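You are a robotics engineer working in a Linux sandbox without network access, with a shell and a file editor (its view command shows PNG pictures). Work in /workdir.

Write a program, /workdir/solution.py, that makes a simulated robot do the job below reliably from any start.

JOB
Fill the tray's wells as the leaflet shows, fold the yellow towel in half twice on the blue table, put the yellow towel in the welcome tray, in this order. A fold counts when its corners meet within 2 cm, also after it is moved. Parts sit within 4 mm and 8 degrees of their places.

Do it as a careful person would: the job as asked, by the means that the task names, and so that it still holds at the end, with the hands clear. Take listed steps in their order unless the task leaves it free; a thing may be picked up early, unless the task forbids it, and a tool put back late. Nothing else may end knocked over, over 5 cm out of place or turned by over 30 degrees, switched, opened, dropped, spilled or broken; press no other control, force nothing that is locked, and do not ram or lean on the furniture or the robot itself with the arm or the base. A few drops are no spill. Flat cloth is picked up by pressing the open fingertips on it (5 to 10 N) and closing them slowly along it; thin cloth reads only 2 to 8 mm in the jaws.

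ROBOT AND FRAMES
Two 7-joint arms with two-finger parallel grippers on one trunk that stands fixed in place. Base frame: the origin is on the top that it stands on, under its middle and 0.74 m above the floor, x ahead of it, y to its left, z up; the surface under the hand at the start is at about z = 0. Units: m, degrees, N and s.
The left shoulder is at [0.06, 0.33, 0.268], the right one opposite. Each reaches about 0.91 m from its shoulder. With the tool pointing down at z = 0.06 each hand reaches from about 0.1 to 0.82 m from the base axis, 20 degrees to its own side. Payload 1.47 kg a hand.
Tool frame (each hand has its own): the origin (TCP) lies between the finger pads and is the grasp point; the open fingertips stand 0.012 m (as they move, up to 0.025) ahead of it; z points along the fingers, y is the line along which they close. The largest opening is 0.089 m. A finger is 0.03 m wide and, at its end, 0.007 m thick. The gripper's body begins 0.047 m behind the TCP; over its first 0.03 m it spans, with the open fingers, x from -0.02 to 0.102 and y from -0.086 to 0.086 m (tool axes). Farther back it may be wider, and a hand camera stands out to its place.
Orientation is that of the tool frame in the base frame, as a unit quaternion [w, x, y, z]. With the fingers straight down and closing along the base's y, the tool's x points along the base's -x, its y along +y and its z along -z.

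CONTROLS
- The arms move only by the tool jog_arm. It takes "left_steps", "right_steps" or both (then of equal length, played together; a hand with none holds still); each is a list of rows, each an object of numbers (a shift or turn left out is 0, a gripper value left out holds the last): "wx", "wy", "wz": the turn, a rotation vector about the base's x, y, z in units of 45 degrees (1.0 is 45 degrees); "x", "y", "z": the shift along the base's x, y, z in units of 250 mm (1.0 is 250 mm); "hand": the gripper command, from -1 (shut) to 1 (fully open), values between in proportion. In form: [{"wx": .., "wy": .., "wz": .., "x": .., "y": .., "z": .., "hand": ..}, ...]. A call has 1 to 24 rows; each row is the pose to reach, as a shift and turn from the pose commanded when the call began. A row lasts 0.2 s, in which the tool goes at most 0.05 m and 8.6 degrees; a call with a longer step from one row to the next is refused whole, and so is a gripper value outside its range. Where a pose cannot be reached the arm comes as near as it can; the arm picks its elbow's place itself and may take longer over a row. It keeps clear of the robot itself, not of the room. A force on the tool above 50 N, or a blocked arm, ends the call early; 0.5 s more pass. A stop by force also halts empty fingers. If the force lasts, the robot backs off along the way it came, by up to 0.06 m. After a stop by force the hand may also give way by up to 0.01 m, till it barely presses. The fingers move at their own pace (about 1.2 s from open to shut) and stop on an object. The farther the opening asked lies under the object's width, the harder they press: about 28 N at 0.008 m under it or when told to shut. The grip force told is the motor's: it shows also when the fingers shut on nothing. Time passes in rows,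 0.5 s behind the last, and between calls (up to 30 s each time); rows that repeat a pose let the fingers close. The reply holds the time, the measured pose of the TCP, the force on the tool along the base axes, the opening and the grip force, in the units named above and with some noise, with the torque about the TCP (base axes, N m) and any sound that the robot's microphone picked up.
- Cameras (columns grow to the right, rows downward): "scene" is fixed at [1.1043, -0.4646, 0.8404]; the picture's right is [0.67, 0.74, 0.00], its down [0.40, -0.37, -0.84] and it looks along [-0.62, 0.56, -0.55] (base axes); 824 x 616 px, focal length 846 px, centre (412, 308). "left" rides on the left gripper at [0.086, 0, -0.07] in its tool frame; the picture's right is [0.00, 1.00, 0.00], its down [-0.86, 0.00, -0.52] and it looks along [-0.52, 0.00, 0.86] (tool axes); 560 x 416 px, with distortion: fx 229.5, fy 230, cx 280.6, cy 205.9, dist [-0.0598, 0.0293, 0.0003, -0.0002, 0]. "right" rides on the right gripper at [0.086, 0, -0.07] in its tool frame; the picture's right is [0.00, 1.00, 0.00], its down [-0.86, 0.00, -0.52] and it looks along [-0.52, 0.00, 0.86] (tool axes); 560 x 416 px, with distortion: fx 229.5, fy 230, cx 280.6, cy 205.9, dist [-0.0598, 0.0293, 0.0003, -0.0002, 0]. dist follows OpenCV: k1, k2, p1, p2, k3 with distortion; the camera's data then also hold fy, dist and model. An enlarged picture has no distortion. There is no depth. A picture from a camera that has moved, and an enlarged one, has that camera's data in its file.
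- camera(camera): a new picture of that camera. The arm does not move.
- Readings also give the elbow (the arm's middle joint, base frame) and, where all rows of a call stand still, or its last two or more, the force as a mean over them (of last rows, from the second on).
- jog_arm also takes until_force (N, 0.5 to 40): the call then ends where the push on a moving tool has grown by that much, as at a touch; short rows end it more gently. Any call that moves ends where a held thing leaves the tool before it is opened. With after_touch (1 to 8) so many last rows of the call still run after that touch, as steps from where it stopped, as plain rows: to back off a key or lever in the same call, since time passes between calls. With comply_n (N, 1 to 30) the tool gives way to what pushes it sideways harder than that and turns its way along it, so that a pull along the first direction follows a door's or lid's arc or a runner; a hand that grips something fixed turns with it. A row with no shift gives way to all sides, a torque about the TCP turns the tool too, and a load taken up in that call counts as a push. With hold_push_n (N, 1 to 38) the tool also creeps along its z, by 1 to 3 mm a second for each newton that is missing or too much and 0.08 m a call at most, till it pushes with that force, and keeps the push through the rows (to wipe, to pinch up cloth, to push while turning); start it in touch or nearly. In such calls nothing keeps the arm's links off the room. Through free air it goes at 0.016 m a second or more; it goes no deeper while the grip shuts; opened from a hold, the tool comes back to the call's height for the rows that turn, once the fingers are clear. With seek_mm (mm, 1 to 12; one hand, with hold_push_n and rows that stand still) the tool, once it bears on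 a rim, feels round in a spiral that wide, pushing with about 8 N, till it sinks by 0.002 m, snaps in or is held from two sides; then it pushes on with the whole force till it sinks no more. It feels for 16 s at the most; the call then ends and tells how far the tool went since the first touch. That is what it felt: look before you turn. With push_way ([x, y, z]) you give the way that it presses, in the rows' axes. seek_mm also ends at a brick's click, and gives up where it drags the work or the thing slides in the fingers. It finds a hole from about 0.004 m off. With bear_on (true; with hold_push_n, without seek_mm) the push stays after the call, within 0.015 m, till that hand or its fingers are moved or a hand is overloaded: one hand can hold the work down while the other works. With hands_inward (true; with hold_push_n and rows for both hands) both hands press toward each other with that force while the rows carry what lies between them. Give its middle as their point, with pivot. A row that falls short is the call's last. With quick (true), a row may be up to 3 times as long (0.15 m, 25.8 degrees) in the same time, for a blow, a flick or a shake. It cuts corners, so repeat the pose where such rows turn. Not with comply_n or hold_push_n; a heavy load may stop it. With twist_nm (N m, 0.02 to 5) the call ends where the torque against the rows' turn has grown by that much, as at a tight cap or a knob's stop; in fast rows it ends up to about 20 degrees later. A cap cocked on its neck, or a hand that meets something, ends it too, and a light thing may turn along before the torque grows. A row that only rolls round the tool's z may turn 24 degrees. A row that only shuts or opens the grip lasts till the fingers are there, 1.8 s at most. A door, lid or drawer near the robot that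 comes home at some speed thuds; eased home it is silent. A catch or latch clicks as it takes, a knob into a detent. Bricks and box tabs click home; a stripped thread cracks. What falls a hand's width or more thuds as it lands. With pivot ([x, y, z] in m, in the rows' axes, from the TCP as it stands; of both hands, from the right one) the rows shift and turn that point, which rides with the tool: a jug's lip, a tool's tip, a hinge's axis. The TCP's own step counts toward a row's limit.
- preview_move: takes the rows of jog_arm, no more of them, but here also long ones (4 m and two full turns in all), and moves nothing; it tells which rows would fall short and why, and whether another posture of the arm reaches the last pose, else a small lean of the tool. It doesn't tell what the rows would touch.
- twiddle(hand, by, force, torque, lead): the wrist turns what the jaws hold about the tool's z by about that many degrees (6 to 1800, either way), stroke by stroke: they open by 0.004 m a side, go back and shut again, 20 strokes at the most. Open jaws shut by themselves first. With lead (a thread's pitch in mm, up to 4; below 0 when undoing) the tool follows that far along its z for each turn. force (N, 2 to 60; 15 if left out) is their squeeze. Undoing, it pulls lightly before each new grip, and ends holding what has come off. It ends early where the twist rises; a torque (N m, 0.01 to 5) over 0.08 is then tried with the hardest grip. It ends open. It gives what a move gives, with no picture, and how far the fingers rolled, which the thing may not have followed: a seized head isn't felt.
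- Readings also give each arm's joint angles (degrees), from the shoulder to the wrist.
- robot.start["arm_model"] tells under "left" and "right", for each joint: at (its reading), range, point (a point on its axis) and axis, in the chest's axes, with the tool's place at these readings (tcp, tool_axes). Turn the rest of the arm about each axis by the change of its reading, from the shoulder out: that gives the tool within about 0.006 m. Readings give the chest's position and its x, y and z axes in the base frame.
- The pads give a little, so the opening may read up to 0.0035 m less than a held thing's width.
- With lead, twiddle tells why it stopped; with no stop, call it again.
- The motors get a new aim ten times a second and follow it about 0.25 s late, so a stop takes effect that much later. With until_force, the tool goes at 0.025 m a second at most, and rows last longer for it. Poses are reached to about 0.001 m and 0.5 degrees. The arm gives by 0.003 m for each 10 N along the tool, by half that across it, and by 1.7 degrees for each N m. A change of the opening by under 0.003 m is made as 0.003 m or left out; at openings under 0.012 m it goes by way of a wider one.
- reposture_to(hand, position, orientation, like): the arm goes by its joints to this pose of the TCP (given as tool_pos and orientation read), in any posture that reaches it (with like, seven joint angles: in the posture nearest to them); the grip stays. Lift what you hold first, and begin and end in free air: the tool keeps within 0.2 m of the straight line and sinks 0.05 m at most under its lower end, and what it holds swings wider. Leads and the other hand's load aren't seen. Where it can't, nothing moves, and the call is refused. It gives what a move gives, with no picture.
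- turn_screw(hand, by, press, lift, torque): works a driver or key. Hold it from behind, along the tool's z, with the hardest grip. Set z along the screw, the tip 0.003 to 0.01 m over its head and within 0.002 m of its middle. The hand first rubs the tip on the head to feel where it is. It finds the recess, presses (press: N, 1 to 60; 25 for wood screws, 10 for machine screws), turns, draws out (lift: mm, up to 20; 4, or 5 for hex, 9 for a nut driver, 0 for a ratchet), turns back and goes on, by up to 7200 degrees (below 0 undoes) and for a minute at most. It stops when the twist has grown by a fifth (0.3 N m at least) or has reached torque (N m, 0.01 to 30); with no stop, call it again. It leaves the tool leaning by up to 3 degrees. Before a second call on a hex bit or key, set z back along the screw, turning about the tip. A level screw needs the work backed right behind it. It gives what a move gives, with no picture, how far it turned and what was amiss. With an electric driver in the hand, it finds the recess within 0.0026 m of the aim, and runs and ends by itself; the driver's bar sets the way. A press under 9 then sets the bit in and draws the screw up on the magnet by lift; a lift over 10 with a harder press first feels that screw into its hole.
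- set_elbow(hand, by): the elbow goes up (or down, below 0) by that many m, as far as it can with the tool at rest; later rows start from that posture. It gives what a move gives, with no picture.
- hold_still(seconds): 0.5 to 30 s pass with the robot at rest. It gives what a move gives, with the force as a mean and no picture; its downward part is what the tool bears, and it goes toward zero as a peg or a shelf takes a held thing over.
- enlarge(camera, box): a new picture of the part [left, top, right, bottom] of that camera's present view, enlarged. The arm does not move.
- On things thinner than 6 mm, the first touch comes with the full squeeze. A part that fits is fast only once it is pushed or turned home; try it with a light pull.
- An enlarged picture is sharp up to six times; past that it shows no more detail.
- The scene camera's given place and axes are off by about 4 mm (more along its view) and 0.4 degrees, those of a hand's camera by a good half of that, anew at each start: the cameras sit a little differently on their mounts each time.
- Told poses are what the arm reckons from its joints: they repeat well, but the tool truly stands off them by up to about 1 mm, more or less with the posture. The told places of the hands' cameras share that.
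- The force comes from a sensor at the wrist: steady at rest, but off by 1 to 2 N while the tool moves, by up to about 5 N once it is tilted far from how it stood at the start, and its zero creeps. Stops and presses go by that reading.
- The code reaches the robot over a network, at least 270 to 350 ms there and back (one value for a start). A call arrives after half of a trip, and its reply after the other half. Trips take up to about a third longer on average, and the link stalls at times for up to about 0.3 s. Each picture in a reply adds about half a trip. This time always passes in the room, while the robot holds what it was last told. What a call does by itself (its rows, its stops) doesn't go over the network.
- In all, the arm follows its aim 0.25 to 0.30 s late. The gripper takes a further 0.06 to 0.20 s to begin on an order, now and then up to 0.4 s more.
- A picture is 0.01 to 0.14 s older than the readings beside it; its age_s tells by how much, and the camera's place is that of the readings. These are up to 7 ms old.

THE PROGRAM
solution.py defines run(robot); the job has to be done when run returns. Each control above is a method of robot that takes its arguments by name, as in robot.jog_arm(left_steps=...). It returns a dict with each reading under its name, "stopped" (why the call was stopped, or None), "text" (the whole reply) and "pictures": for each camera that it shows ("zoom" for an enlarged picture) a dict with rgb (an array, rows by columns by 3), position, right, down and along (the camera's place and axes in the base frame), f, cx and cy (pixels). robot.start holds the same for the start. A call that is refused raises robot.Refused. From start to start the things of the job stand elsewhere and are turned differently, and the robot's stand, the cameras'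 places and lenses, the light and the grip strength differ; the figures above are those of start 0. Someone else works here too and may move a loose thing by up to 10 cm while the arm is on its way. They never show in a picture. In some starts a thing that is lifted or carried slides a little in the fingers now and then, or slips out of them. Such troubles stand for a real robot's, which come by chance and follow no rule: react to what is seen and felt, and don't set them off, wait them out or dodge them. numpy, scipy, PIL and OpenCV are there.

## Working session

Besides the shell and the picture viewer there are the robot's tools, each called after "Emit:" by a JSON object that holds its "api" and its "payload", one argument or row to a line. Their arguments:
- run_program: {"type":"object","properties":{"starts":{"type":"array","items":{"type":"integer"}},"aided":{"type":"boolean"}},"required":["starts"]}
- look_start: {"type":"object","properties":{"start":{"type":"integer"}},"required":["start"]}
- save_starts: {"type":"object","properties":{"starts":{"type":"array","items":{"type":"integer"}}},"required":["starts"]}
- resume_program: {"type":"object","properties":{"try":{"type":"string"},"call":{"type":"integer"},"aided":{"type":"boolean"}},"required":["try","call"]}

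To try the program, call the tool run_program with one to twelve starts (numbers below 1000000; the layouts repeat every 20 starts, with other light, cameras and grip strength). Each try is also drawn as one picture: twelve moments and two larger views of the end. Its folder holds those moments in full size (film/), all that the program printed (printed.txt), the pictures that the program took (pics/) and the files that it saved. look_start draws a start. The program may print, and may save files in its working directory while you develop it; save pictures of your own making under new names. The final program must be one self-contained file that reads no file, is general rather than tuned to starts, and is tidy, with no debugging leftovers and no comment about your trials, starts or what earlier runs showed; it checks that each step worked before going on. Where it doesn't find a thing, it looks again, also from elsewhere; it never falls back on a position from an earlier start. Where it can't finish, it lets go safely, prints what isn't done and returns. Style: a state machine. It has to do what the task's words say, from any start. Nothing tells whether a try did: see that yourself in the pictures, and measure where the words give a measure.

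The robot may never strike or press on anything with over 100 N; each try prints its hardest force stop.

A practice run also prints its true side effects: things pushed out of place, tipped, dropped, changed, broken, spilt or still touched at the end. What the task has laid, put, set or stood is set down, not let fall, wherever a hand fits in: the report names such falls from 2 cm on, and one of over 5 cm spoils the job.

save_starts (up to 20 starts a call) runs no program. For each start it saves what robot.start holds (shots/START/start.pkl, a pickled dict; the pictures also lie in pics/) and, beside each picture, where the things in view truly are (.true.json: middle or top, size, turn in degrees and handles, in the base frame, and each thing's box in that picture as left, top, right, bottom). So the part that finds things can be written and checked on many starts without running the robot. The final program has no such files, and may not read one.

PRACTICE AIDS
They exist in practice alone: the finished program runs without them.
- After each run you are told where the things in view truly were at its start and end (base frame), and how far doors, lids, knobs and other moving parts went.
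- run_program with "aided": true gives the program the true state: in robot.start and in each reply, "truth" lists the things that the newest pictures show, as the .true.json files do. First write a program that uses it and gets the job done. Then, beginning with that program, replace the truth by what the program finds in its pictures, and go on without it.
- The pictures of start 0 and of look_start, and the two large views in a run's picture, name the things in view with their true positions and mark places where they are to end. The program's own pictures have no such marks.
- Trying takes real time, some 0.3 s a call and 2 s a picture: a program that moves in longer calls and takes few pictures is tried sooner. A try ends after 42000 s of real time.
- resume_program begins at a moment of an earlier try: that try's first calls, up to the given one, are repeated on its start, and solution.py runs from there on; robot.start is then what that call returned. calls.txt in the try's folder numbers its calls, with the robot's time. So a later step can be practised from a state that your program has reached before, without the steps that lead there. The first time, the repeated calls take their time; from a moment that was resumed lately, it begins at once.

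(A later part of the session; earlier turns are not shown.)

```bash
cd /workdir/runs/064_start63; sed -n 65,260p log.txt | grep -v preview_move | cut -c1-150 | head -120; ls pics | wc -l; ls pics | head -60 | tr '\n' ' '
```

```text
# SEAT 55
57 t=107/111 jog_arm {'left_steps': 24}  |l [0.411, -0.0667, 0.172] o=0.0213 F=[0.1, 0.1, 0.3] heard: thud stopped in row 8 (left hand): the held thin
# RECOVER 57
58 t=108/112 hold_still {'seconds': 0.5} 
59 t=110/113 jog_arm {'left_steps': 1}  |l [0.411, -0.0668, 0.1719] o=0.0499 F=[0.1, 0.1, 0.1] heard: thud
# CHOOSE 59
# SEARCH 59
61 t=115/116 jog_arm {'left_steps': 15}  |l [0.43, 0.5796, 0.3201] o=0.0499 F=[0.4, -0.1, 0.4]
63 t=120/119 jog_arm {'right_steps': 14}  |r [0.4095, -0.0677, 0.2806] o=0.0889 F=[0.0, 0.1, 0.4]
64 t=0/120 camera {'camera': 'right'} 
66 t=123/122 jog_arm {'right_steps': 6}  |r [0.4298, -0.1489, 0.3187] o=0.0889 F=[-0.3, -0.1, 0.3]
67 t=0/123 camera {'camera': 'right'} 
69 t=126/125 jog_arm {'right_steps': 5}  |r [0.2798, -0.0804, 0.3204] o=0.0889 F=[-0.4, 0.0, 0.4]
70 t=0/126 camera {'camera': 'right'} 
72 t=131/129 jog_arm {'right_steps': 14}  |r [0.3319, -0.6195, 0.3199] o=0.0889 F=[0.0, 0.3, 0.1]
74 t=135/132 jog_arm {'left_steps': 11}  |l [0.4296, 0.1025, 0.3195] o=0.0499 F=[0.1, -0.3, -0.2]
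75 t=0/132 camera {'camera': 'left'} 
77 t=139/134 jog_arm {'left_steps': 5}  |l [0.2807, 0.0777, 0.3202] o=0.0499 F=[0.0, -0.5, 0.1]
78 t=0/135 camera {'camera': 'left'} 
80 t=144/139 jog_arm {'left_steps': 13}  |l [0.429, 0.582, 0.3206] o=0.0499 F=[0.2, -0.4, 0.2]
82 t=147/141 jog_arm {'right_steps': 7}  |r [0.4279, -0.3619, 0.32] o=0.0889 F=[-0.4, 0.1, 0.2]
83 t=0/142 camera {'camera': 'right'} 
85 t=152/145 jog_arm {'right_steps': 7}  |r [0.3318, -0.6178, 0.3203] o=0.0889 F=[0.1, 0.3, 0.2]
87 t=155/147 jog_arm {'left_steps': 6}  |l [0.43, 0.361, 0.3204] o=0.0499 F=[-0.1, -0.1, 0.3]
88 t=0/148 camera {'camera': 'left'} 
90 t=160/152 jog_arm {'left_steps': 6}  |l [0.4299, 0.5789, 0.3196] o=0.0499 F=[-0.1, 0.2, 0.3]
91 t=0/152 camera {'camera': 'left'} 
93 t=163/155 jog_arm {'left_steps': 5}  |l [0.3799, 0.7202, 0.3215] o=0.0499 F=[-0.1, -0.1, 0.1]
94 t=0/156 camera {'camera': 'left'} 
96 t=167/159 jog_arm {'left_steps': 8}  |l [0.3259, 0.6409, 0.1989] o=0.0499 F=[-0.1, 0.0, 0.3]
97 t=0/160 camera {'camera': 'left'} 
99 t=171/165 jog_arm {'left_steps': 3}  |l [0.2365, 0.603, 0.2] o=0.0499 F=[0.2, 0.0, 0.3]
100 t=0/165 camera {'camera': 'left'} 
102 t=176/169 jog_arm {'left_steps': 3}  |l [0.3379, 0.6556, 0.1999] o=0.0499 F=[-0.2, 0.3, 0.2]
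103 t=0/170 camera {'camera': 'left'} 
# CHOOSE 103
# SEARCH 103
105 t=182/175 jog_arm {'left_steps': 12}  |l [0.4316, 0.5798, 0.3199] o=0.0499 F=[0.0, 0.1, 0.0]
107 t=186/178 jog_arm {'right_steps': 13}  |r [0.4099, -0.0687, 0.2803] o=0.0889 F=[-0.1, 0.0, 0.4]
108 t=0/179 camera {'camera': 'right'} 
110 t=190/181 jog_arm {'right_steps': 6}  |r [0.429, -0.148, 0.3195] o=0.0889 F=[-0.3, 0.1, 0.4]
111 t=0/181 camera {'camera': 'right'} 
113 t=193/183 jog_arm {'right_steps': 5}  |r [0.2801, -0.0804, 0.3198] o=0.0889 F=[-0.1, 0.4, 0.9]
114 t=0/184 camera {'camera': 'right'} 
116 t=197/186 jog_arm {'right_steps': 14}  |r [0.3301, -0.6201, 0.3199] o=0.0889 F=[-0.2, 0.4, 0.3]
118 t=201/189 jog_arm {'left_steps': 11}  |l [0.4301, 0.1003, 0.3205] o=0.0499 F=[-0.1, -0.1, 0.2]
119 t=0/190 camera {'camera': 'left'} 
121 t=205/192 jog_arm {'left_steps': 5}  |l [0.279, 0.0797, 0.3195] o=0.0499 F=[-0.1, -0.1, 0.1]
122 t=0/193 camera {'camera': 'left'} 
124 t=210/197 jog_arm {'left_steps': 13}  |l [0.4307, 0.5807, 0.3209] o=0.0499 F=[-0.1, 0.2, 0.2]
126 t=213/199 jog_arm {'right_steps': 7}  |r [0.43, -0.3616, 0.3201] o=0.0889 F=[-0.5, -0.1, 0.0]
127 t=0/200 camera {'camera': 'right'} 
129 t=217/203 jog_arm {'right_steps': 7}  |r [0.3313, -0.619, 0.3201] o=0.0889 F=[-0.1, 0.2, 0.3]
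131 t=220/205 jog_arm {'left_steps': 6}  |l [0.4302, 0.3613, 0.321] o=0.0499 F=[-0.2, -0.2, 0.0]
132 t=0/206 camera {'camera': 'left'} 
134 t=225/209 jog_arm {'left_steps': 6}  |l [0.4295, 0.5782, 0.3189] o=0.0499 F=[-0.1, 0.2, -0.1]
135 t=0/210 camera {'camera': 'left'} 
137 t=230/213 jog_arm {'left_steps': 12}  |l [0.2991, 0.6351, 0.1999] o=0.0499 F=[-0.1, -0.2, 0.1]
138 t=0/214 camera {'camera': 'left'} 
# CHOOSE 138
# TAKE 138
140 t=236/219 jog_arm {'left_steps': 12}  |l [0.3017, 0.5957, 0.1421] o=0.0499 F=[0.0, -0.1, 0.2]
141 t=0/220 camera {'camera': 'left'} 
# CHOOSE 141
# SEARCH 141
143 t=242/223 jog_arm {'left_steps': 17}  |l [0.3388, 0.6238, 0.23] o=0.0499 F=[-0.2, 0.2, 0.0]
144 t=0/224 camera {'camera': 'left'} 
146 t=245/226 jog_arm {'left_steps': 7}  |l [0.3386, 0.6243, 0.2297] o=0.0499 F=[-0.2, 0.1, -0.1]
147 t=0/226 camera {'camera': 'left'} 
149 t=251/230 jog_arm {'left_steps': 24}  |l [0.339, 0.6237, 0.2311] o=0.0499 F=[0.0, 0.2, -0.1]
150 t=253/232 jog_arm {'left_steps': 7}  |l [0.3393, 0.6242, 0.2302] o=0.0499 F=[0.0, 0.2, 0.1]
151 t=0/233 camera {'camera': 'left'} 
153 t=258/236 jog_arm {'left_steps': 14}  |l [0.307, 0.5912, 0.2803] o=0.0499 F=[-0.5, 0.0, -0.2]
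154 t=0/236 camera {'camera': 'left'} 
156 t=262/240 jog_arm {'left_steps': 7}  |l [0.4303, 0.5805, 0.32] o=0.0499 F=[-0.2, -0.1, 0.1]
157 t=0/241 camera {'camera': 'left'} 
159 t=265/244 jog_arm {'left_steps': 5}  |l [0.3797, 0.7203, 0.3204] o=0.0499 F=[-0.2, -0.4, 0.3]
160 t=0/244 camera {'camera': 'left'} 
162 t=271/248 jog_arm {'left_steps': 9}  |l [0.4301, 0.3609, 0.3197] o=0.0499 F=[-0.2, -0.3, 0.3]
163 t=0/249 camera {'camera': 'left'} 
165 t=274/252 jog_arm {'left_steps': 7}  |l [0.4297, 0.0989, 0.3193] o=0.0499 F=[-0.2, -0.2, 0.1]
166 t=0/253 camera {'camera': 'left'} 
168 t=278/255 jog_arm {'left_steps': 5}  |l [0.2798, 0.0791, 0.3201] o=0.0499 F=[-0.3, -0.3, 0.0]
169 t=0/256 camera {'camera': 'left'} 
171 t=284/260 jog_arm {'left_steps': 13}  |l [0.4299, 0.5795, 0.3208] o=0.0499 F=[-0.2, 0.0, -0.2]
173 t=288/263 jog_arm {'right_steps': 14}  |r [0.2799, -0.0798, 0.3199] o=0.0889 F=[-0.4, 0.1, 1.1]
174 t=0/264 camera {'camera': 'right'} 
176 t=291/265 jog_arm {'right_steps': 5}  |r [0.4306, -0.1508, 0.3207] o=0.0889 F=[0.1, 0.2, 0.8]
177 t=0/266 camera {'camera': 'right'} 
179 t=294/268 jog_arm {'right_steps': 5}  |r [0.4286, -0.3587, 0.3194] o=0.0889 F=[-0.7, 0.3, 0.9]
180 t=0/269 camera {'camera': 'right'} 
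182 t=299/273 jog_arm {'right_steps': 7}  |r [0.3308, -0.62, 0.3209] o=0.0889 F=[0.1, 0.3, 0.6]
184 t=304/275 jog_arm {'left_steps': 12}  |l [0.3336, 0.6353, 0.1996] o=0.0499 F=[-0.5, 0.2, 0.0]
185 t=0/276 camera {'camera': 'left'} 
187 t=307/279 jog_arm {'left_steps': 2}  |l [0.2482, 0.6147, 0.2006] o=0.0499 F=[0.0, 0.1, 0.5]
188 t=0/280 camera {'camera': 'left'} 
190 t=311/284 jog_arm {'left_steps': 4}  |l [0.3793, 0.6806, 0.1998] o=0.0499 F=[-0.4, 0.4, 0.2]
191 t=0/285 camera {'camera': 'left'} 
# CHOOSE 191
# SEARCH 191
193 t=315/289 jog_arm {'left_steps': 6}  |l [0.3386, 0.6239, 0.2301] o=0.0499 F=[0.0, 0.4, -0.4]
194 t=0/289 camera {'camera': 'left'} 
196 t=318/291 jog_arm {'left_steps': 7}  |l [0.339, 0.6246, 0.2297] o=0.0499 F=[-0.4, 0.1, 0.1]
197 t=0/292 camera {'camera': 'left'} 
199 t=325/296 jog_arm {'left_steps': 24}  |l [0.3389, 0.624, 0.2305] o=0.0499 F=[-0.6, 0.2, -0.5]
200 t=327/297 jog_arm {'left_steps': 7}  |l [0.3392, 0.6237, 0.2302] o=0.0499 F=[-0.1, 0.0, -0.4]
201 t=0/298 camera {'camera': 'left'} 
203 t=331/301 jog_arm {'left_steps': 14}  |l [0.3074, 0.5922, 0.2799] o=0.0499 F=[-0.3, 0.1, -0.1]
204 t=0/302 camera {'camera': 'left'} 
206 t=336/305 jog_arm {'left_steps': 7}  |l [0.4289, 0.5804, 0.3199] o=0.0499 F=[-0.2, 0.3, -0.3]
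207 t=0/306 camera {'camera': 'left'} 
209 t=341/310 jog_arm {'left_steps': 5}  |l [0.3803, 0.7195, 0.3197] o=0.0499 F=[-0.5, 0.1, -0.4]
210 t=0/310 camera {'camera': 'left'} 
212 t=346/314 jog_arm {'left_steps': 9}  |l [0.4301, 0.361, 0.3201] o=0.0499 F=[-0.2, 0.1, 0.1]
213 t=0/315 camera {'camera': 'left'} 
215 t=350/318 jog_arm {'left_steps': 7}  |l [0.4299, 0.0995, 0.3206] o=0.0499 F=[-0.3, 0.0, -0.3]
216 t=0/319 camera {'camera': 'left'} 
218 t=352/321 jog_arm {'left_steps': 5}  |l [0.2797, 0.0808, 0.3198] o=0.0499 F=[-0.2, 1.0, 0.2]
219 t=0/321 camera {'camera': 'left'} 
221 t=357/325 jog_arm {'left_steps': 13}  |l [0.4295, 0.5805, 0.32] o=0.0499 F=[0.0, 0.3, 0.0]
134
000_left.json 000_left.png 000_right.json 000_right.png 000_scene.json 000_scene.png 006_left.json 006_left.png 007_right.json 007_right.png 012_left.json 012_left.png 017_left.json 017_left.png 029_left.json 029_left.png 031_left.json 031_left.png 037_left.json 037_left.png 041_left.json 041_left.png 050_left.json 050_left.png 053_left.json 053_left.png 059_left.json 059_left.png 064_left.json 064_left.png 080_right.json 080_right.png 084_right.json 084_right.png 087_right.json 087_right.png 093_left.json 093_left.png 097_left.json 097_left.png 103_right.json 103_right.png 109_left.json 109_left.png 112_left.json 112_left.png 115_left.json 115_left.png 119_left.json 119_left.png 122_left.json 122_left.png 126_left.json 126_left.png 132_right.json 132_right.png 135_right.json 135_right.png 138_right.json 138_right.png 
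```

View /workdir/runs/064_start63/film.png

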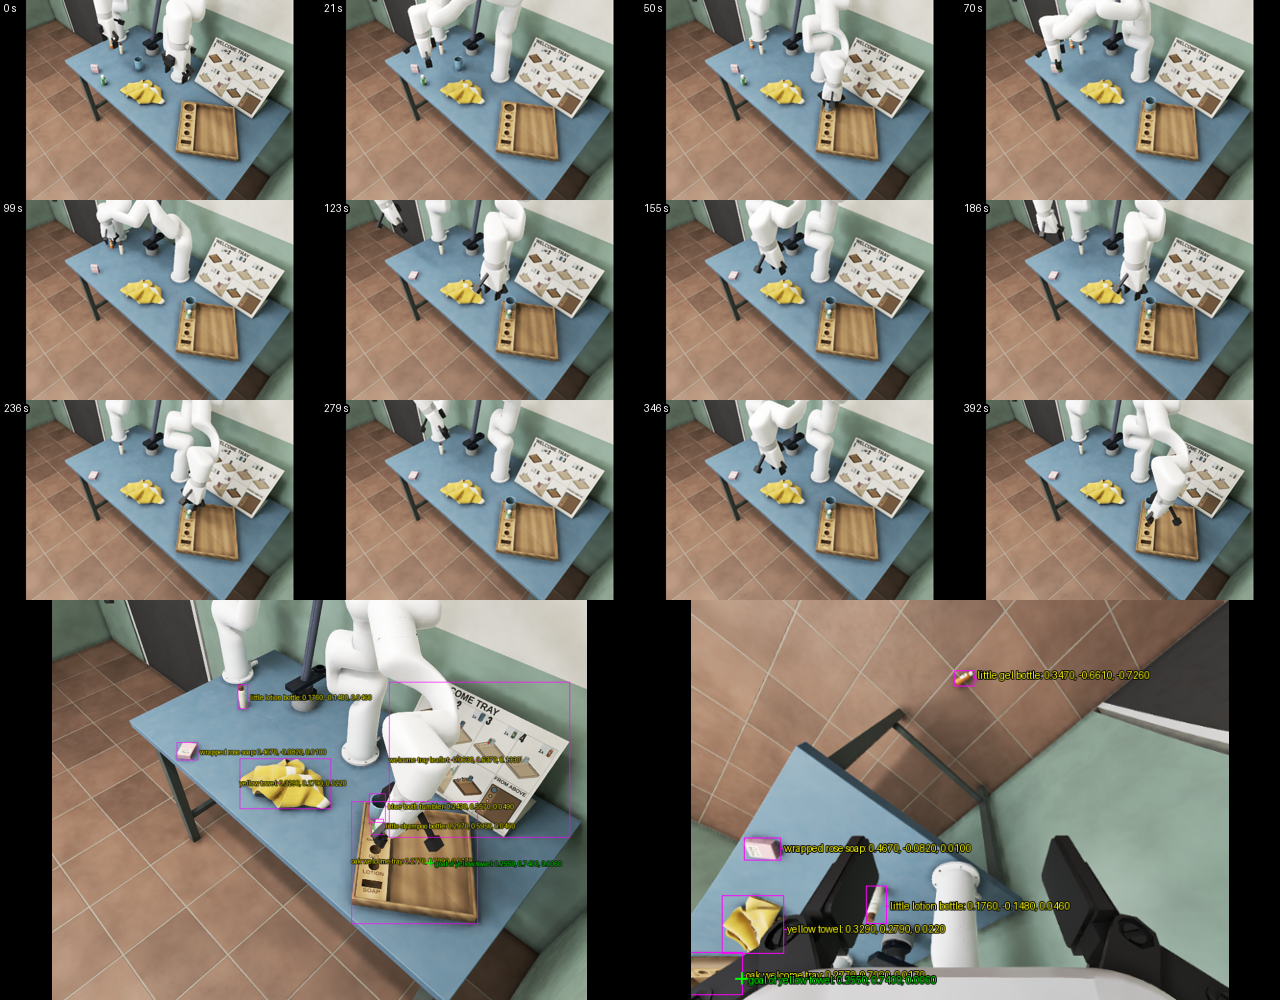

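```bash
cd /workdir/dev; grep -n "WELL_ROW\|well\b\|^PARTS\|^def seat\|Part(" p3_things.py | head -30; cat t66.py; for s in 56 60 68 55; do ls ../runs/064_start$s/pics | grep zoom.png | tail -3 | tr '\n' ' '; echo; done
```

```text
9:WELL_ROW = -0.104            # the wells' x in the tray's frame
34:    """A part's shape (convex pieces with their colours) and its well. Its origin is under its foot."""
38:        self.well, self.well_half = np.array([WELL_ROW, well_y]), np.array(well_half)
79:PARTS = [
80:    Part("tumbler", [(lathe([(27.4, 0), (28.1, 84.6)]), "blue"), (lathe([(25.7, 84.7)]), "hollow")],
82:    Part("shampoo", bottle(15.4, 53.4, 61.0, 77.2, "green", "white"), 0.054, 0.0487, (0.0165, 0.0165), 15),
83:    Part("gel", bottle(14.1, 60.6, 67.8, 84.2, "orange", "white"), 0.056, -0.0043, (0.0152, 0.0152), 15),
84:    Part("lotion", bottle(13.1, 67.5, 74.6, 91.2, "white", "brown"), 0.060, -0.0553, (0.014, 0.014), 15),
85:    Part("soap", [(rounded_box((48.4, 18.9, 61.3), 2.8), "pink")], 0.055, -0.1099, (0.0256, 0.0106), 180),
89:def seat(part, tray, spin=0.0):
90:    """The part's pose in its well."""
91:    return compose(tray, standing(at(part.well, TRAY_FLOOR), spin))
97:    shapes = [[x, y, 0.005, RIM_TOP] for x, y in rim] + [[WELL_ROW, y, 0.04, WELL_TOP] for y in np.linspace(-0.12, 0.12, 13)]
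from t48 import *
import p5_outline, inspect
src=inspect.getsource(p5_outline.corner_spread).replace("    return float(np.linalg.norm(np.array(tips)","""    im=view.sample(view.rgb,spots)[...,::-1].clip(0,255).astype(np.uint8).copy(); im[~cloth]=im[~cloth]*0.7+np.array([76,0,0]); im[face]=im[face]*0.8+np.array([0,50,0])
    for t in tips: cv2.circle(im,tuple(grid.to_cell(t).round().astype(int).tolist()),5,(0,0,255),2)
    IMS.append(im)
    return float(np.linalg.norm(np.array(tips)""")
IMS=[]; exec(src)
for a in sys.argv[1:]:
  for d in sorted(glob.glob(f'/workdir/runs/{a}*')):
    run,s=d.split('/')[-1].split('_start')
    for st,fs in pics_by_state(run,s):
        for f,z in zip(fs,fs[1:]):
            if 'zoom' in z and st in('CHECK_PACKET','CHECK_STOWED'):
                floor=0.006*(st=='CHECK_STOWED'); top=floor+0.024; v=view_of(f); j=json.load(open(z[:-3]+'json')); j['rgb']=cv2.imread(z)[...,::-1]; zv=View(j,None,v.table_colour)
                spot=zv.on_level(zv.size/2,top)[:2]; k=Outline([v],around(spot),(floor+top)/2).corner_near(spot,0.035)
                e=corner_spread(zv,k,floor,top); cv2.putText(IMS[-1],f'{s} {os.path.basename(z)[:3]} {e*1000:.0f}',(5,20),0,0.6,(255,255,255),2)
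while len(IMS)%5: IMS.append(IMS[0]*0)
cv2.imwrite('/workdir/view/a.jpg',np.vstack([np.hstack(IMS[k:k+5]) for k in range(0,len(IMS),5)]))
581_zoom.png 601_zoom.png 636_zoom.png 
449_zoom.png 469_zoom.png 505_zoom.png 
318_zoom.png 340_zoom.png 375_zoom.png 
238_zoom.png 259_zoom.png 298_zoom.png 
```

```bash
cd /workdir/dev; sed -n 286,402p p7_towel.py
```

```text
                if pitch is not None:
                    self.scene.park(OTHER[hand])
                    self.take_corners({hand: tip}, {hand: pitch}, {hand: inward}, one_layer=True)
                    self.misses = 0
                    return self.trail(hand)
        raise Setback("no hand can reach a tip of the towel")

    def lift_towel_out(self):
        """Pinches the towel that lies badly in the tray, and takes it back to the table."""
        body, core = self.body, self.outline.core
        body.side_by_side = False
        self.scene.park("right")
        for yaw in azimuth("left", core) + np.array([0.0, 45.0, -45.0, 90.0, -90.0]):
            inward = direction(yaw + 90.0)
            pinch = Pinch(core + 0.03 * inward, inward, downward(yaw), 0.06, 0.005, 0.0)
            lifted = pinch_pose(pinch, pinch.closed, 0.25)
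            lifting = [lifted, raised(staging("left", lifted), CARRY_HEIGHT - lifted.p[2])]
            path = [pinch_pose(pinch, pinch.opening, 0.16)] + pinch_path(pinch, lifting)
            if self.has_room([pinch_pose(pinch, pinch.opening, 0.02)], pinch.opening) and body.can_do("left", path):
                body.travel({"left": path}, pinch.opening)
                self.cloth.take({"left": pinch}, free_down_to=0.08)
                self.cloth.follow([{"left": pose} for pose in lifting])
                return self.trail("left")
        return State.DRAW_OUT

    def trail(self, hand):
        """Lifts what one hand holds till it hangs free, and lays it down toward that hand's side."""
        body, here, path = self.body, self.body.pose(hand), self.trail_path(hand)
        clear = CARRY_HEIGHT if apart(here, self.scene.tray) < 0.24 else 0.2
        self.cloth.follow([{hand: Pose(at(here.p, max(here.p[2], clear)), here.R)}])
        body.travel({hand: path})
        self.cloth.follow([{hand: pose} for pose in path[1:]])
        body.grip([hand], 0.05)
        self.cloth.rise([hand], 0.1 * UP)
        self.drawn_by, self.hangs = hand, 0
        return State.VIEW_TOWEL

    def hang_out(self, one_layer):
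        """Takes the chosen corners and hangs the towel out taut. Returns half the hands' span."""
        body = self.body
        tips, pitches = self.choice
        along = unit(tips["left"] - tips["right"])
        self.hangs += 1
        self.drawn_by = None
        self.take_corners(tips, pitches, {hand: -SIDE[hand] * along for hand in HANDS}, one_layer)
        half = max(0.1, apart(body.pose("left"), body.pose("right")) / 2 - 0.005)
        self.cloth.follow([{hand: body.shifted(hand, 0.07 * UP) for hand in HANDS},
                           self.abreast(half, 0.45, 0.3, 0.0), self.abreast(half, *HANGING)])
        body.move(self.abreast(0.3, *HANGING), until_force=2)
        self.cloth.check(HANDS)
        return apart(body.pose("left"), body.pose("right")) / 2 - 0.002

    def lay_back(self, half, stations):
        self.cloth.follow([self.abreast(half - 0.4 * max(0.0, half - 0.23) * (x < 0.3), x, z, pitch) for x, z, pitch in stations])
        self.body.grip(HANDS, 0.05)
        self.cloth.rise(HANDS, [-0.01, 0.0, 0.08])
        return State.VIEW_TOWEL

    def spread_towel(self):
        return self.lay_back(self.hang_out(one_layer=False), HALF_LAID[:-1] + LAID)

    def lower_hem(self):
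        """The ends (left, right) of the hem that lies on the table under the hands, if it is whole and flat."""
        outline = Outline([self.scene.look(hand) for hand in HANDS], Grid((0.45, self.centre), (0.24, 0.72), 0.001), 0.003)
        left, right = (outline.corner_near(np.array([0.45, self.centre + SIDE[hand] * TOWEL_LENGTH / 2]), 0.07) for hand in HANDS)
        if left is None or right is None or min(left.quality, right.quality) < 0.2:
            return None
        square = abs(np.linalg.norm(left.p - right.p) - TOWEL_LENGTH) < 0.03 and abs(left.p[0] - right.p[0]) < 0.05
        return (left.p, right.p) if square and outline.waviness(right, left) < 0.004 else None

    def make_first_fold(self):
        """Lays the hanging towel's lower half on the table and the held hem on the lower one."""
        half = self.hang_out(one_layer=True)
        self.cloth.follow([self.abreast(half, *station) for station in HALF_LAID + [(0.35, 0.115, 10.0)]])
        hem = self.lower_hem()
        if hem is None:
            return self.lay_back(half, LAID)
        along = unit(hem[0] - hem[1])
        middle, ahead = np.mean(hem, 0) + STAGGER * along, forward_of(along)
        R = downward(heading(ahead))
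        self.cloth.follow([{hand: Pose(at(middle - back * ahead + SIDE[hand] * half * along, z), R) for hand in HANDS}
                           for back, z in ((0.08, 0.1), (0.04, 0.07), (0.018, 0.042))])
        laid = {hand: Pinch(middle - 0.018 * ahead + SIDE[hand] * (half - 0.0025) * along, -SIDE[hand] * along, R, 0.055, 0.005, 0.0)
                for hand in HANDS}
        self.cloth.unroll(laid)
        self.cloth.rise(HANDS, 0.03 * UP)
        self.cloth.smooth({hand: pinch._replace(anchor=pinch.anchor + 0.008 * pinch.inward, opening=0.06, closed=0.025)
                           for hand, pinch in laid.items()})
        self.cloth.rise(HANDS, 0.08 * UP)
        return State.CHECK_STRIP

    def check_strip(self):
        """Measures the once folded towel and finds the front corners of its ends."""
        self.checkpoint = State.CHECK_STRIP
        strip = rectangle_of(self.overview())
        if not strip.measures(TOWEL_LENGTH, TOWEL_WIDTH / 2):
            return self.start_over()
        ahead = forward_of(strip.along)
        self.ends = {hand: strip.corner(SIDE[hand] * strip.along, ahead) for hand in HANDS}
        self.go_both({hand: [over_corner(end, ahead)] for hand, end in self.ends.items()}, 0.06)
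        for hand in HANDS:
            corner, spread = self.inspect_corner(hand, self.ends[hand], 0.0, 2)
            if spread is None:
                return self.look_again(State.CHECK_STRIP)
            if self.too_far_apart(spread, 0.016, "the first fold"):
                return self.start_over()
            self.ends[hand] = corner.p
        return State.SECOND_FOLD

    def inspect_corner(self, hand, spot, floor, layers):
        """The folded towel's corner near this spot and how far its layers lie apart; None for what does not show."""
        view, top = self.scene.look(hand), floor + layers * LAYER
        corner = Outline([view], around(spot), (floor + top) / 2).corner_near(spot, 0.035)
        if corner is None:
            return None, None
        zoom = self.scene.enlarged(hand, view, at(corner.p + 0.008 * sum(corner.sides), top))
        return corner, corner_spread(zoom, corner, floor, top)
```

```bash
cd /workdir/dev; python3 - <<'E'
import cv2,numpy as np
L=[('56','581'),('56','601'),('56','636'),('60','449'),('60','469'),('60','505'),('68','318'),('68','340'),('68','375'),('55','238'),('55','259'),('55','298')]
ims=[]
for s,n in L:
    im=cv2.resize(cv2.imread(f'../runs/064_start{s}/pics/{n}_zoom.png'),(480,360)); cv2.putText(im,f'{s} {n}',(5,20),0,0.7,(255,255,255),2); ims.append(im)
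cv2.imwrite('../view/a.jpg',np.vstack([np.hstack(ims[k:k+3]) for k in range(0,12,3)]))
E
```

```text
(no output)
```

View /workdir/view/a.jpg

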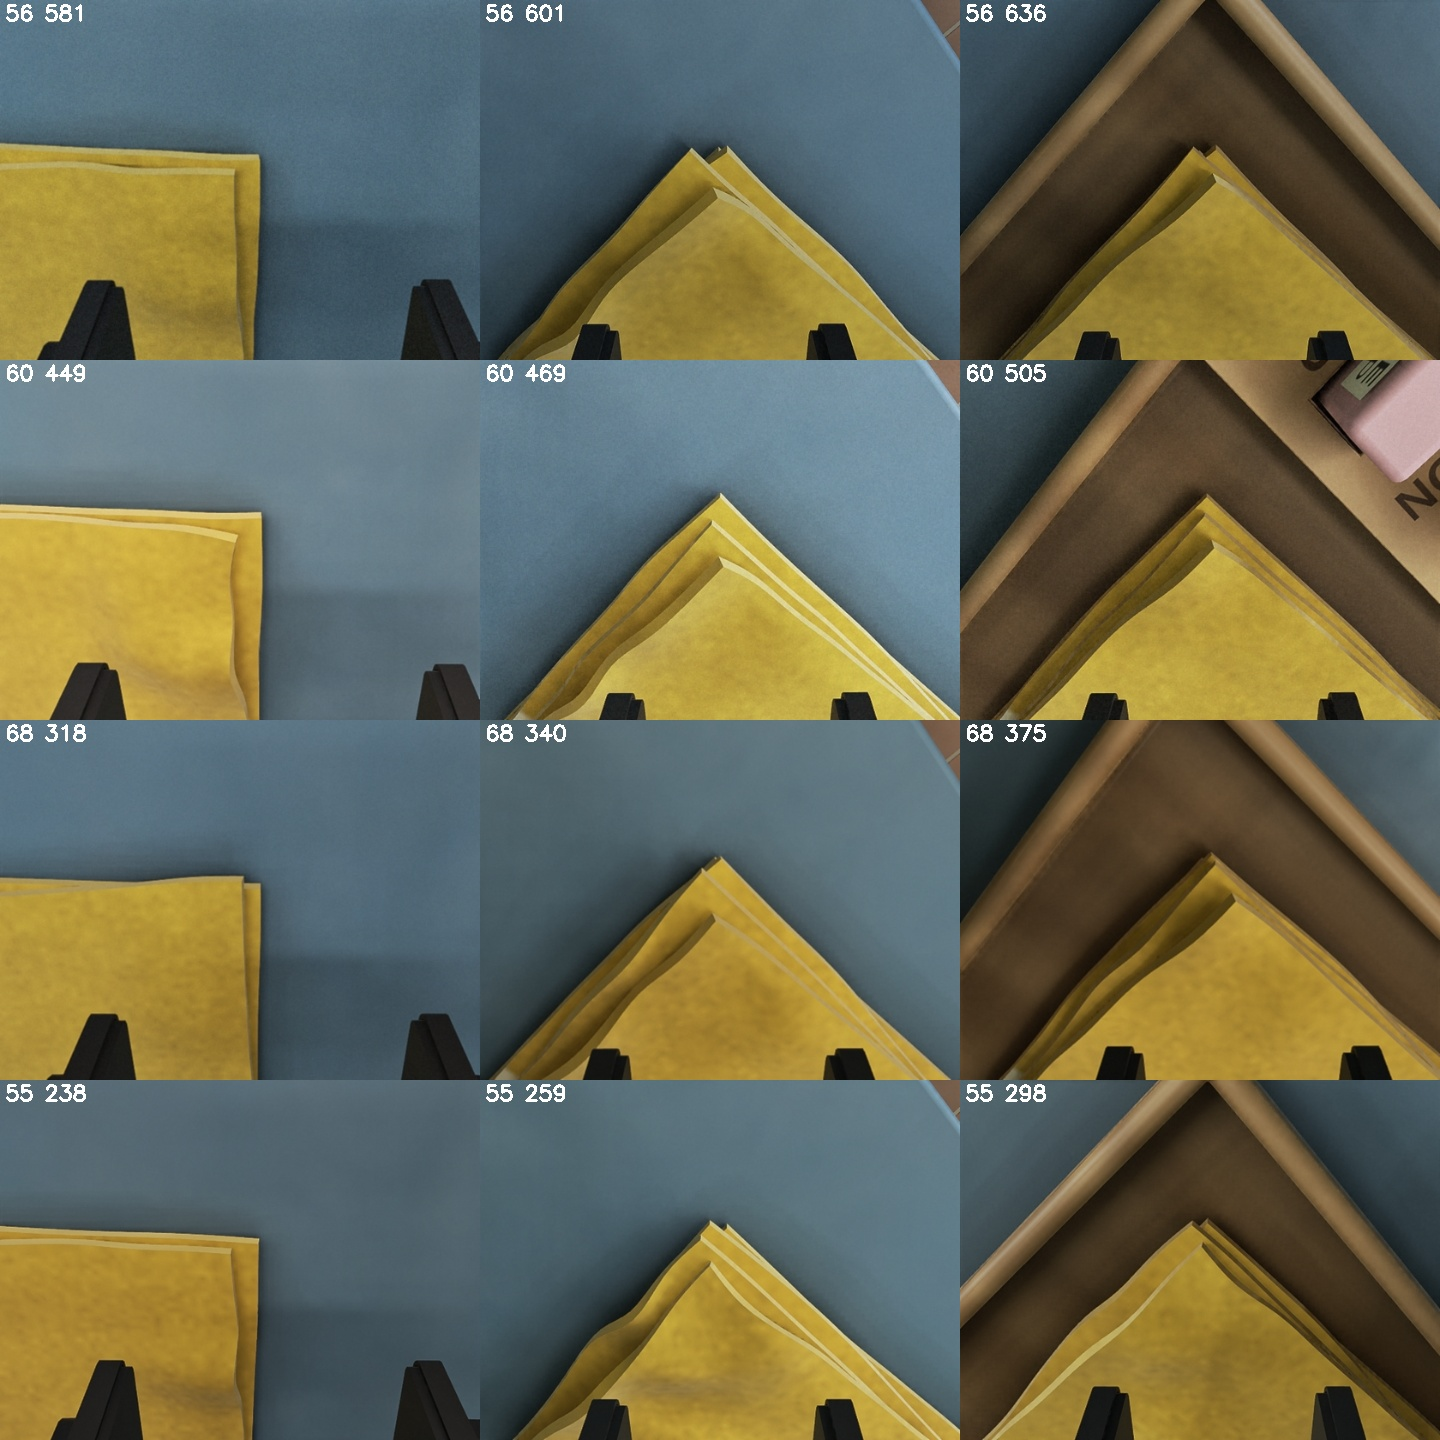

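```bash
cd /workdir/dev; cat x32.py go.py; tail -5 ../runs/064_start68/calls.txt | cut -c1-200; grep -n "^#" ../runs/064_start68/log.txt | tail -12 | tr '\n' ' '; sed -n 1,75p p1_motion.py
```

```text
from go import *
def run(robot):
    s=Spy(robot); st=pickle.load(open('/workdir/shots/48/start.pkl','rb')); job=Job(s,st); b=job.body; sc=job.scene; P=job.parts
    sc.tray=standing([0.258,0.596,0],15.0); sc.seated=PARTS[:3]; sc.places[PARTS[4]]=standing([0.377,-0.098,0],-101.0)
    sc.heap=np.array([[0.29,0.237,0.1,0.07]])
    tool=b.pose('left'); held=standing(at(tool.p,tool.p[2]-0.06),0.0)
    P.carry=Carry(PARTS[3],'left',compose(inverse(held),tool),0.0262,Pose(at(tool.p,0.006),held.R),True,True); P.holding=True; P.least_hang=0.06
    try: P.lower_part(P.carry.goal,0.036)
    except Setback as e: print('setback',e,b.joints('left'),b.pose('left').p)
    drive(s,job,State.RECOVER,stop=(State.VIEW_TOWEL,),seconds=1500)
"""dev driver"""
import os,pickle,traceback,time
from p7_towel import *
import p7_towel
from dbg import Spy
def start_no(): return int(os.getcwd().split('start')[-1].split('/')[0])
def cstr(s):
    t=s.thing('towel'); C=np.array(t['own_corners'])*1000
    D=np.linalg.norm(C[:,None,:2]-C[:,:2],axis=2)
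    if D.max()<60: return 'SPREAD %.0f '%D.max()+' '.join('%d,%d,%d'%tuple(c) for c in (C-[*C[C[:,2].argmin(),:2],0])[np.argsort(C[:,2])])
    if max(D[0,3],D[1,2])<60: return 'strip '+' '.join('%d,%d,%d'%tuple(c) for c in C)
    return 'o%.2f'%t['lies_open']
def drive(s,job,state,stop=(),limit=200,quiet=(State.CHOOSE,),seconds=5400):
    trail=[]; rec=0
    try:
        for _ in range(limit):
            if state is State.DONE or state in stop or time.time()-s.t0>seconds: break
            n0=s.n; s.log('#',state.name,s.n); s.corner_zoom=state in(State.CHECK_STRIP,State.CHECK_PACKET,State.STOW,State.CHECK_STOWED); nxt=job.step(state)
            c=job.parts.carry
            if job.stage is job.parts:
                if state not in quiet: trail.append(state.name[:3].lower()+(':'+c.part.name[:3]+c.hand[0] if state is State.TAKE else ''))
            else:
                if trail: print(' '.join(trail)); trail=[]
                if state in(State.VIEW_TOWEL,State.CHECK_STRIP,State.CHECK_PACKET,State.CHECK_STOWED):
                    try: print(f"{s.n} {state.name[:1]+state.name[6:9]} {cstr(s)} >{nxt.name[:4]}")
                    except StopIteration: print(n0,state.name,'>',nxt.name)
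            rec=rec+1 if nxt is State.RECOVER and state is State.RECOVER else 0
            if rec>3: break
            state=nxt
    except GiveUp as e: print('GIVEUP',e)
    except Exception: print(traceback.format_exc()[-900:])
    if trail: print(' '.join(trail))
    print('end',state.name,'call',s.n,'t',round(s.last['t']),'real',round(time.time()-s.t0))
def resumed(robot):
    s=Spy(robot); n=start_no()
    st=pickle.load(open(f'/workdir/starts/{n}.pkl','rb')); job=Job(s,st)
    s.camera(camera='scene'); t=s.thing('oak'); job.scene.tray=standing(at(t['centre'],0),t['yaw']); job.scene.seated=list(PARTS); job.stage=job.towel
    return s,job
def fresh(robot):
    os.makedirs('/workdir/starts',exist_ok=True); pickle.dump(dict(robot.start),open(f'/workdir/starts/{start_no()}.pkl','wb'))
    s=Spy(robot); return s,Job(s,robot.start)
329 631.0 s jog_arm
330 634.0 s reposture_to
331 634.3 s preview_move
332 636.6 s jog_arm
333 637.0 s camera
256:# VIEW_TOWEL 225 260:# SPREAD 228 274:# VIEW_TOWEL 241 278:# FIRST_FOLD 244 301:# CHECK_STRIP 266 310:# SECOND_FOLD 274 324:# CHECK_PACKET 287 334:# SLIDE 296 342:# CHECK_PACKET 303 346:# STOW 306 361:# CHECK_STOWED 320 371:# CHECK_WELLS 329 import contextlib
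import copy
import enum
import itertools
from collections import Counter, namedtuple

import cv2
import numpy as np
from scipy import ndimage
from scipy.optimize import least_squares
from scipy.spatial import ConvexHull
from scipy.spatial.transform import Rotation

# ----------------------------------------------------------------------------
# Geometry
# ----------------------------------------------------------------------------

HANDS = ("left", "right")
OTHER = {"left": "right", "right": "left"}
SIDE = {"left": 1.0, "right": -1.0}
SHOULDER = {"left": np.array([0.06, 0.33]), "right": np.array([0.06, -0.33])}
FULL_OPENING = 0.089
TABLE_FRONT = 0.52           # roughly; it is measured where it matters
ELBOW_MIN_X = -0.03          # farther back, the elbow would meet the wall
AMPLE = 0.008                # the margin of a posture that is sure to work
UP = np.array([0.0, 0.0, 1.0])

Pose = namedtuple("Pose", "p R")


class Setback(Exception):
    """A step did not work; the state machine looks again and retries."""


class OutOfReach(Setback):
    """An arm cannot make a move."""


def wrap(angle, period=360.0):
    return (angle + period / 2) % period - period / 2


def heading(v):
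    return float(np.degrees(np.arctan2(v[1], v[0])))


def direction(angle):
    return np.array([np.cos(np.radians(angle)), np.sin(np.radians(angle))])


def unit(v):
    return np.asarray(v, float) / max(np.linalg.norm(v), 1e-12)


def at(xy, z):
    return np.array([xy[0], xy[1], z], float)


def turn(vector):
    """Rotation matrix of a rotation vector in degrees."""
    return Rotation.from_rotvec(vector, degrees=True).as_matrix()


def turn_between(R0, R1):
    """Rotation vector (degrees) that takes orientation R0 to R1."""
    return Rotation.from_matrix(R1 @ R0.T).as_rotvec(degrees=True)


def orientation_of(quaternion):
    w, x, y, z = quaternion
    return Rotation.from_quat([x, y, z, w]).as_matrix()


def downward(yaw, pitch=0.0, roll=0.0):
    """Fingers down, the camera side (tool x) toward yaw; pitch swings the tips to that side."""
```

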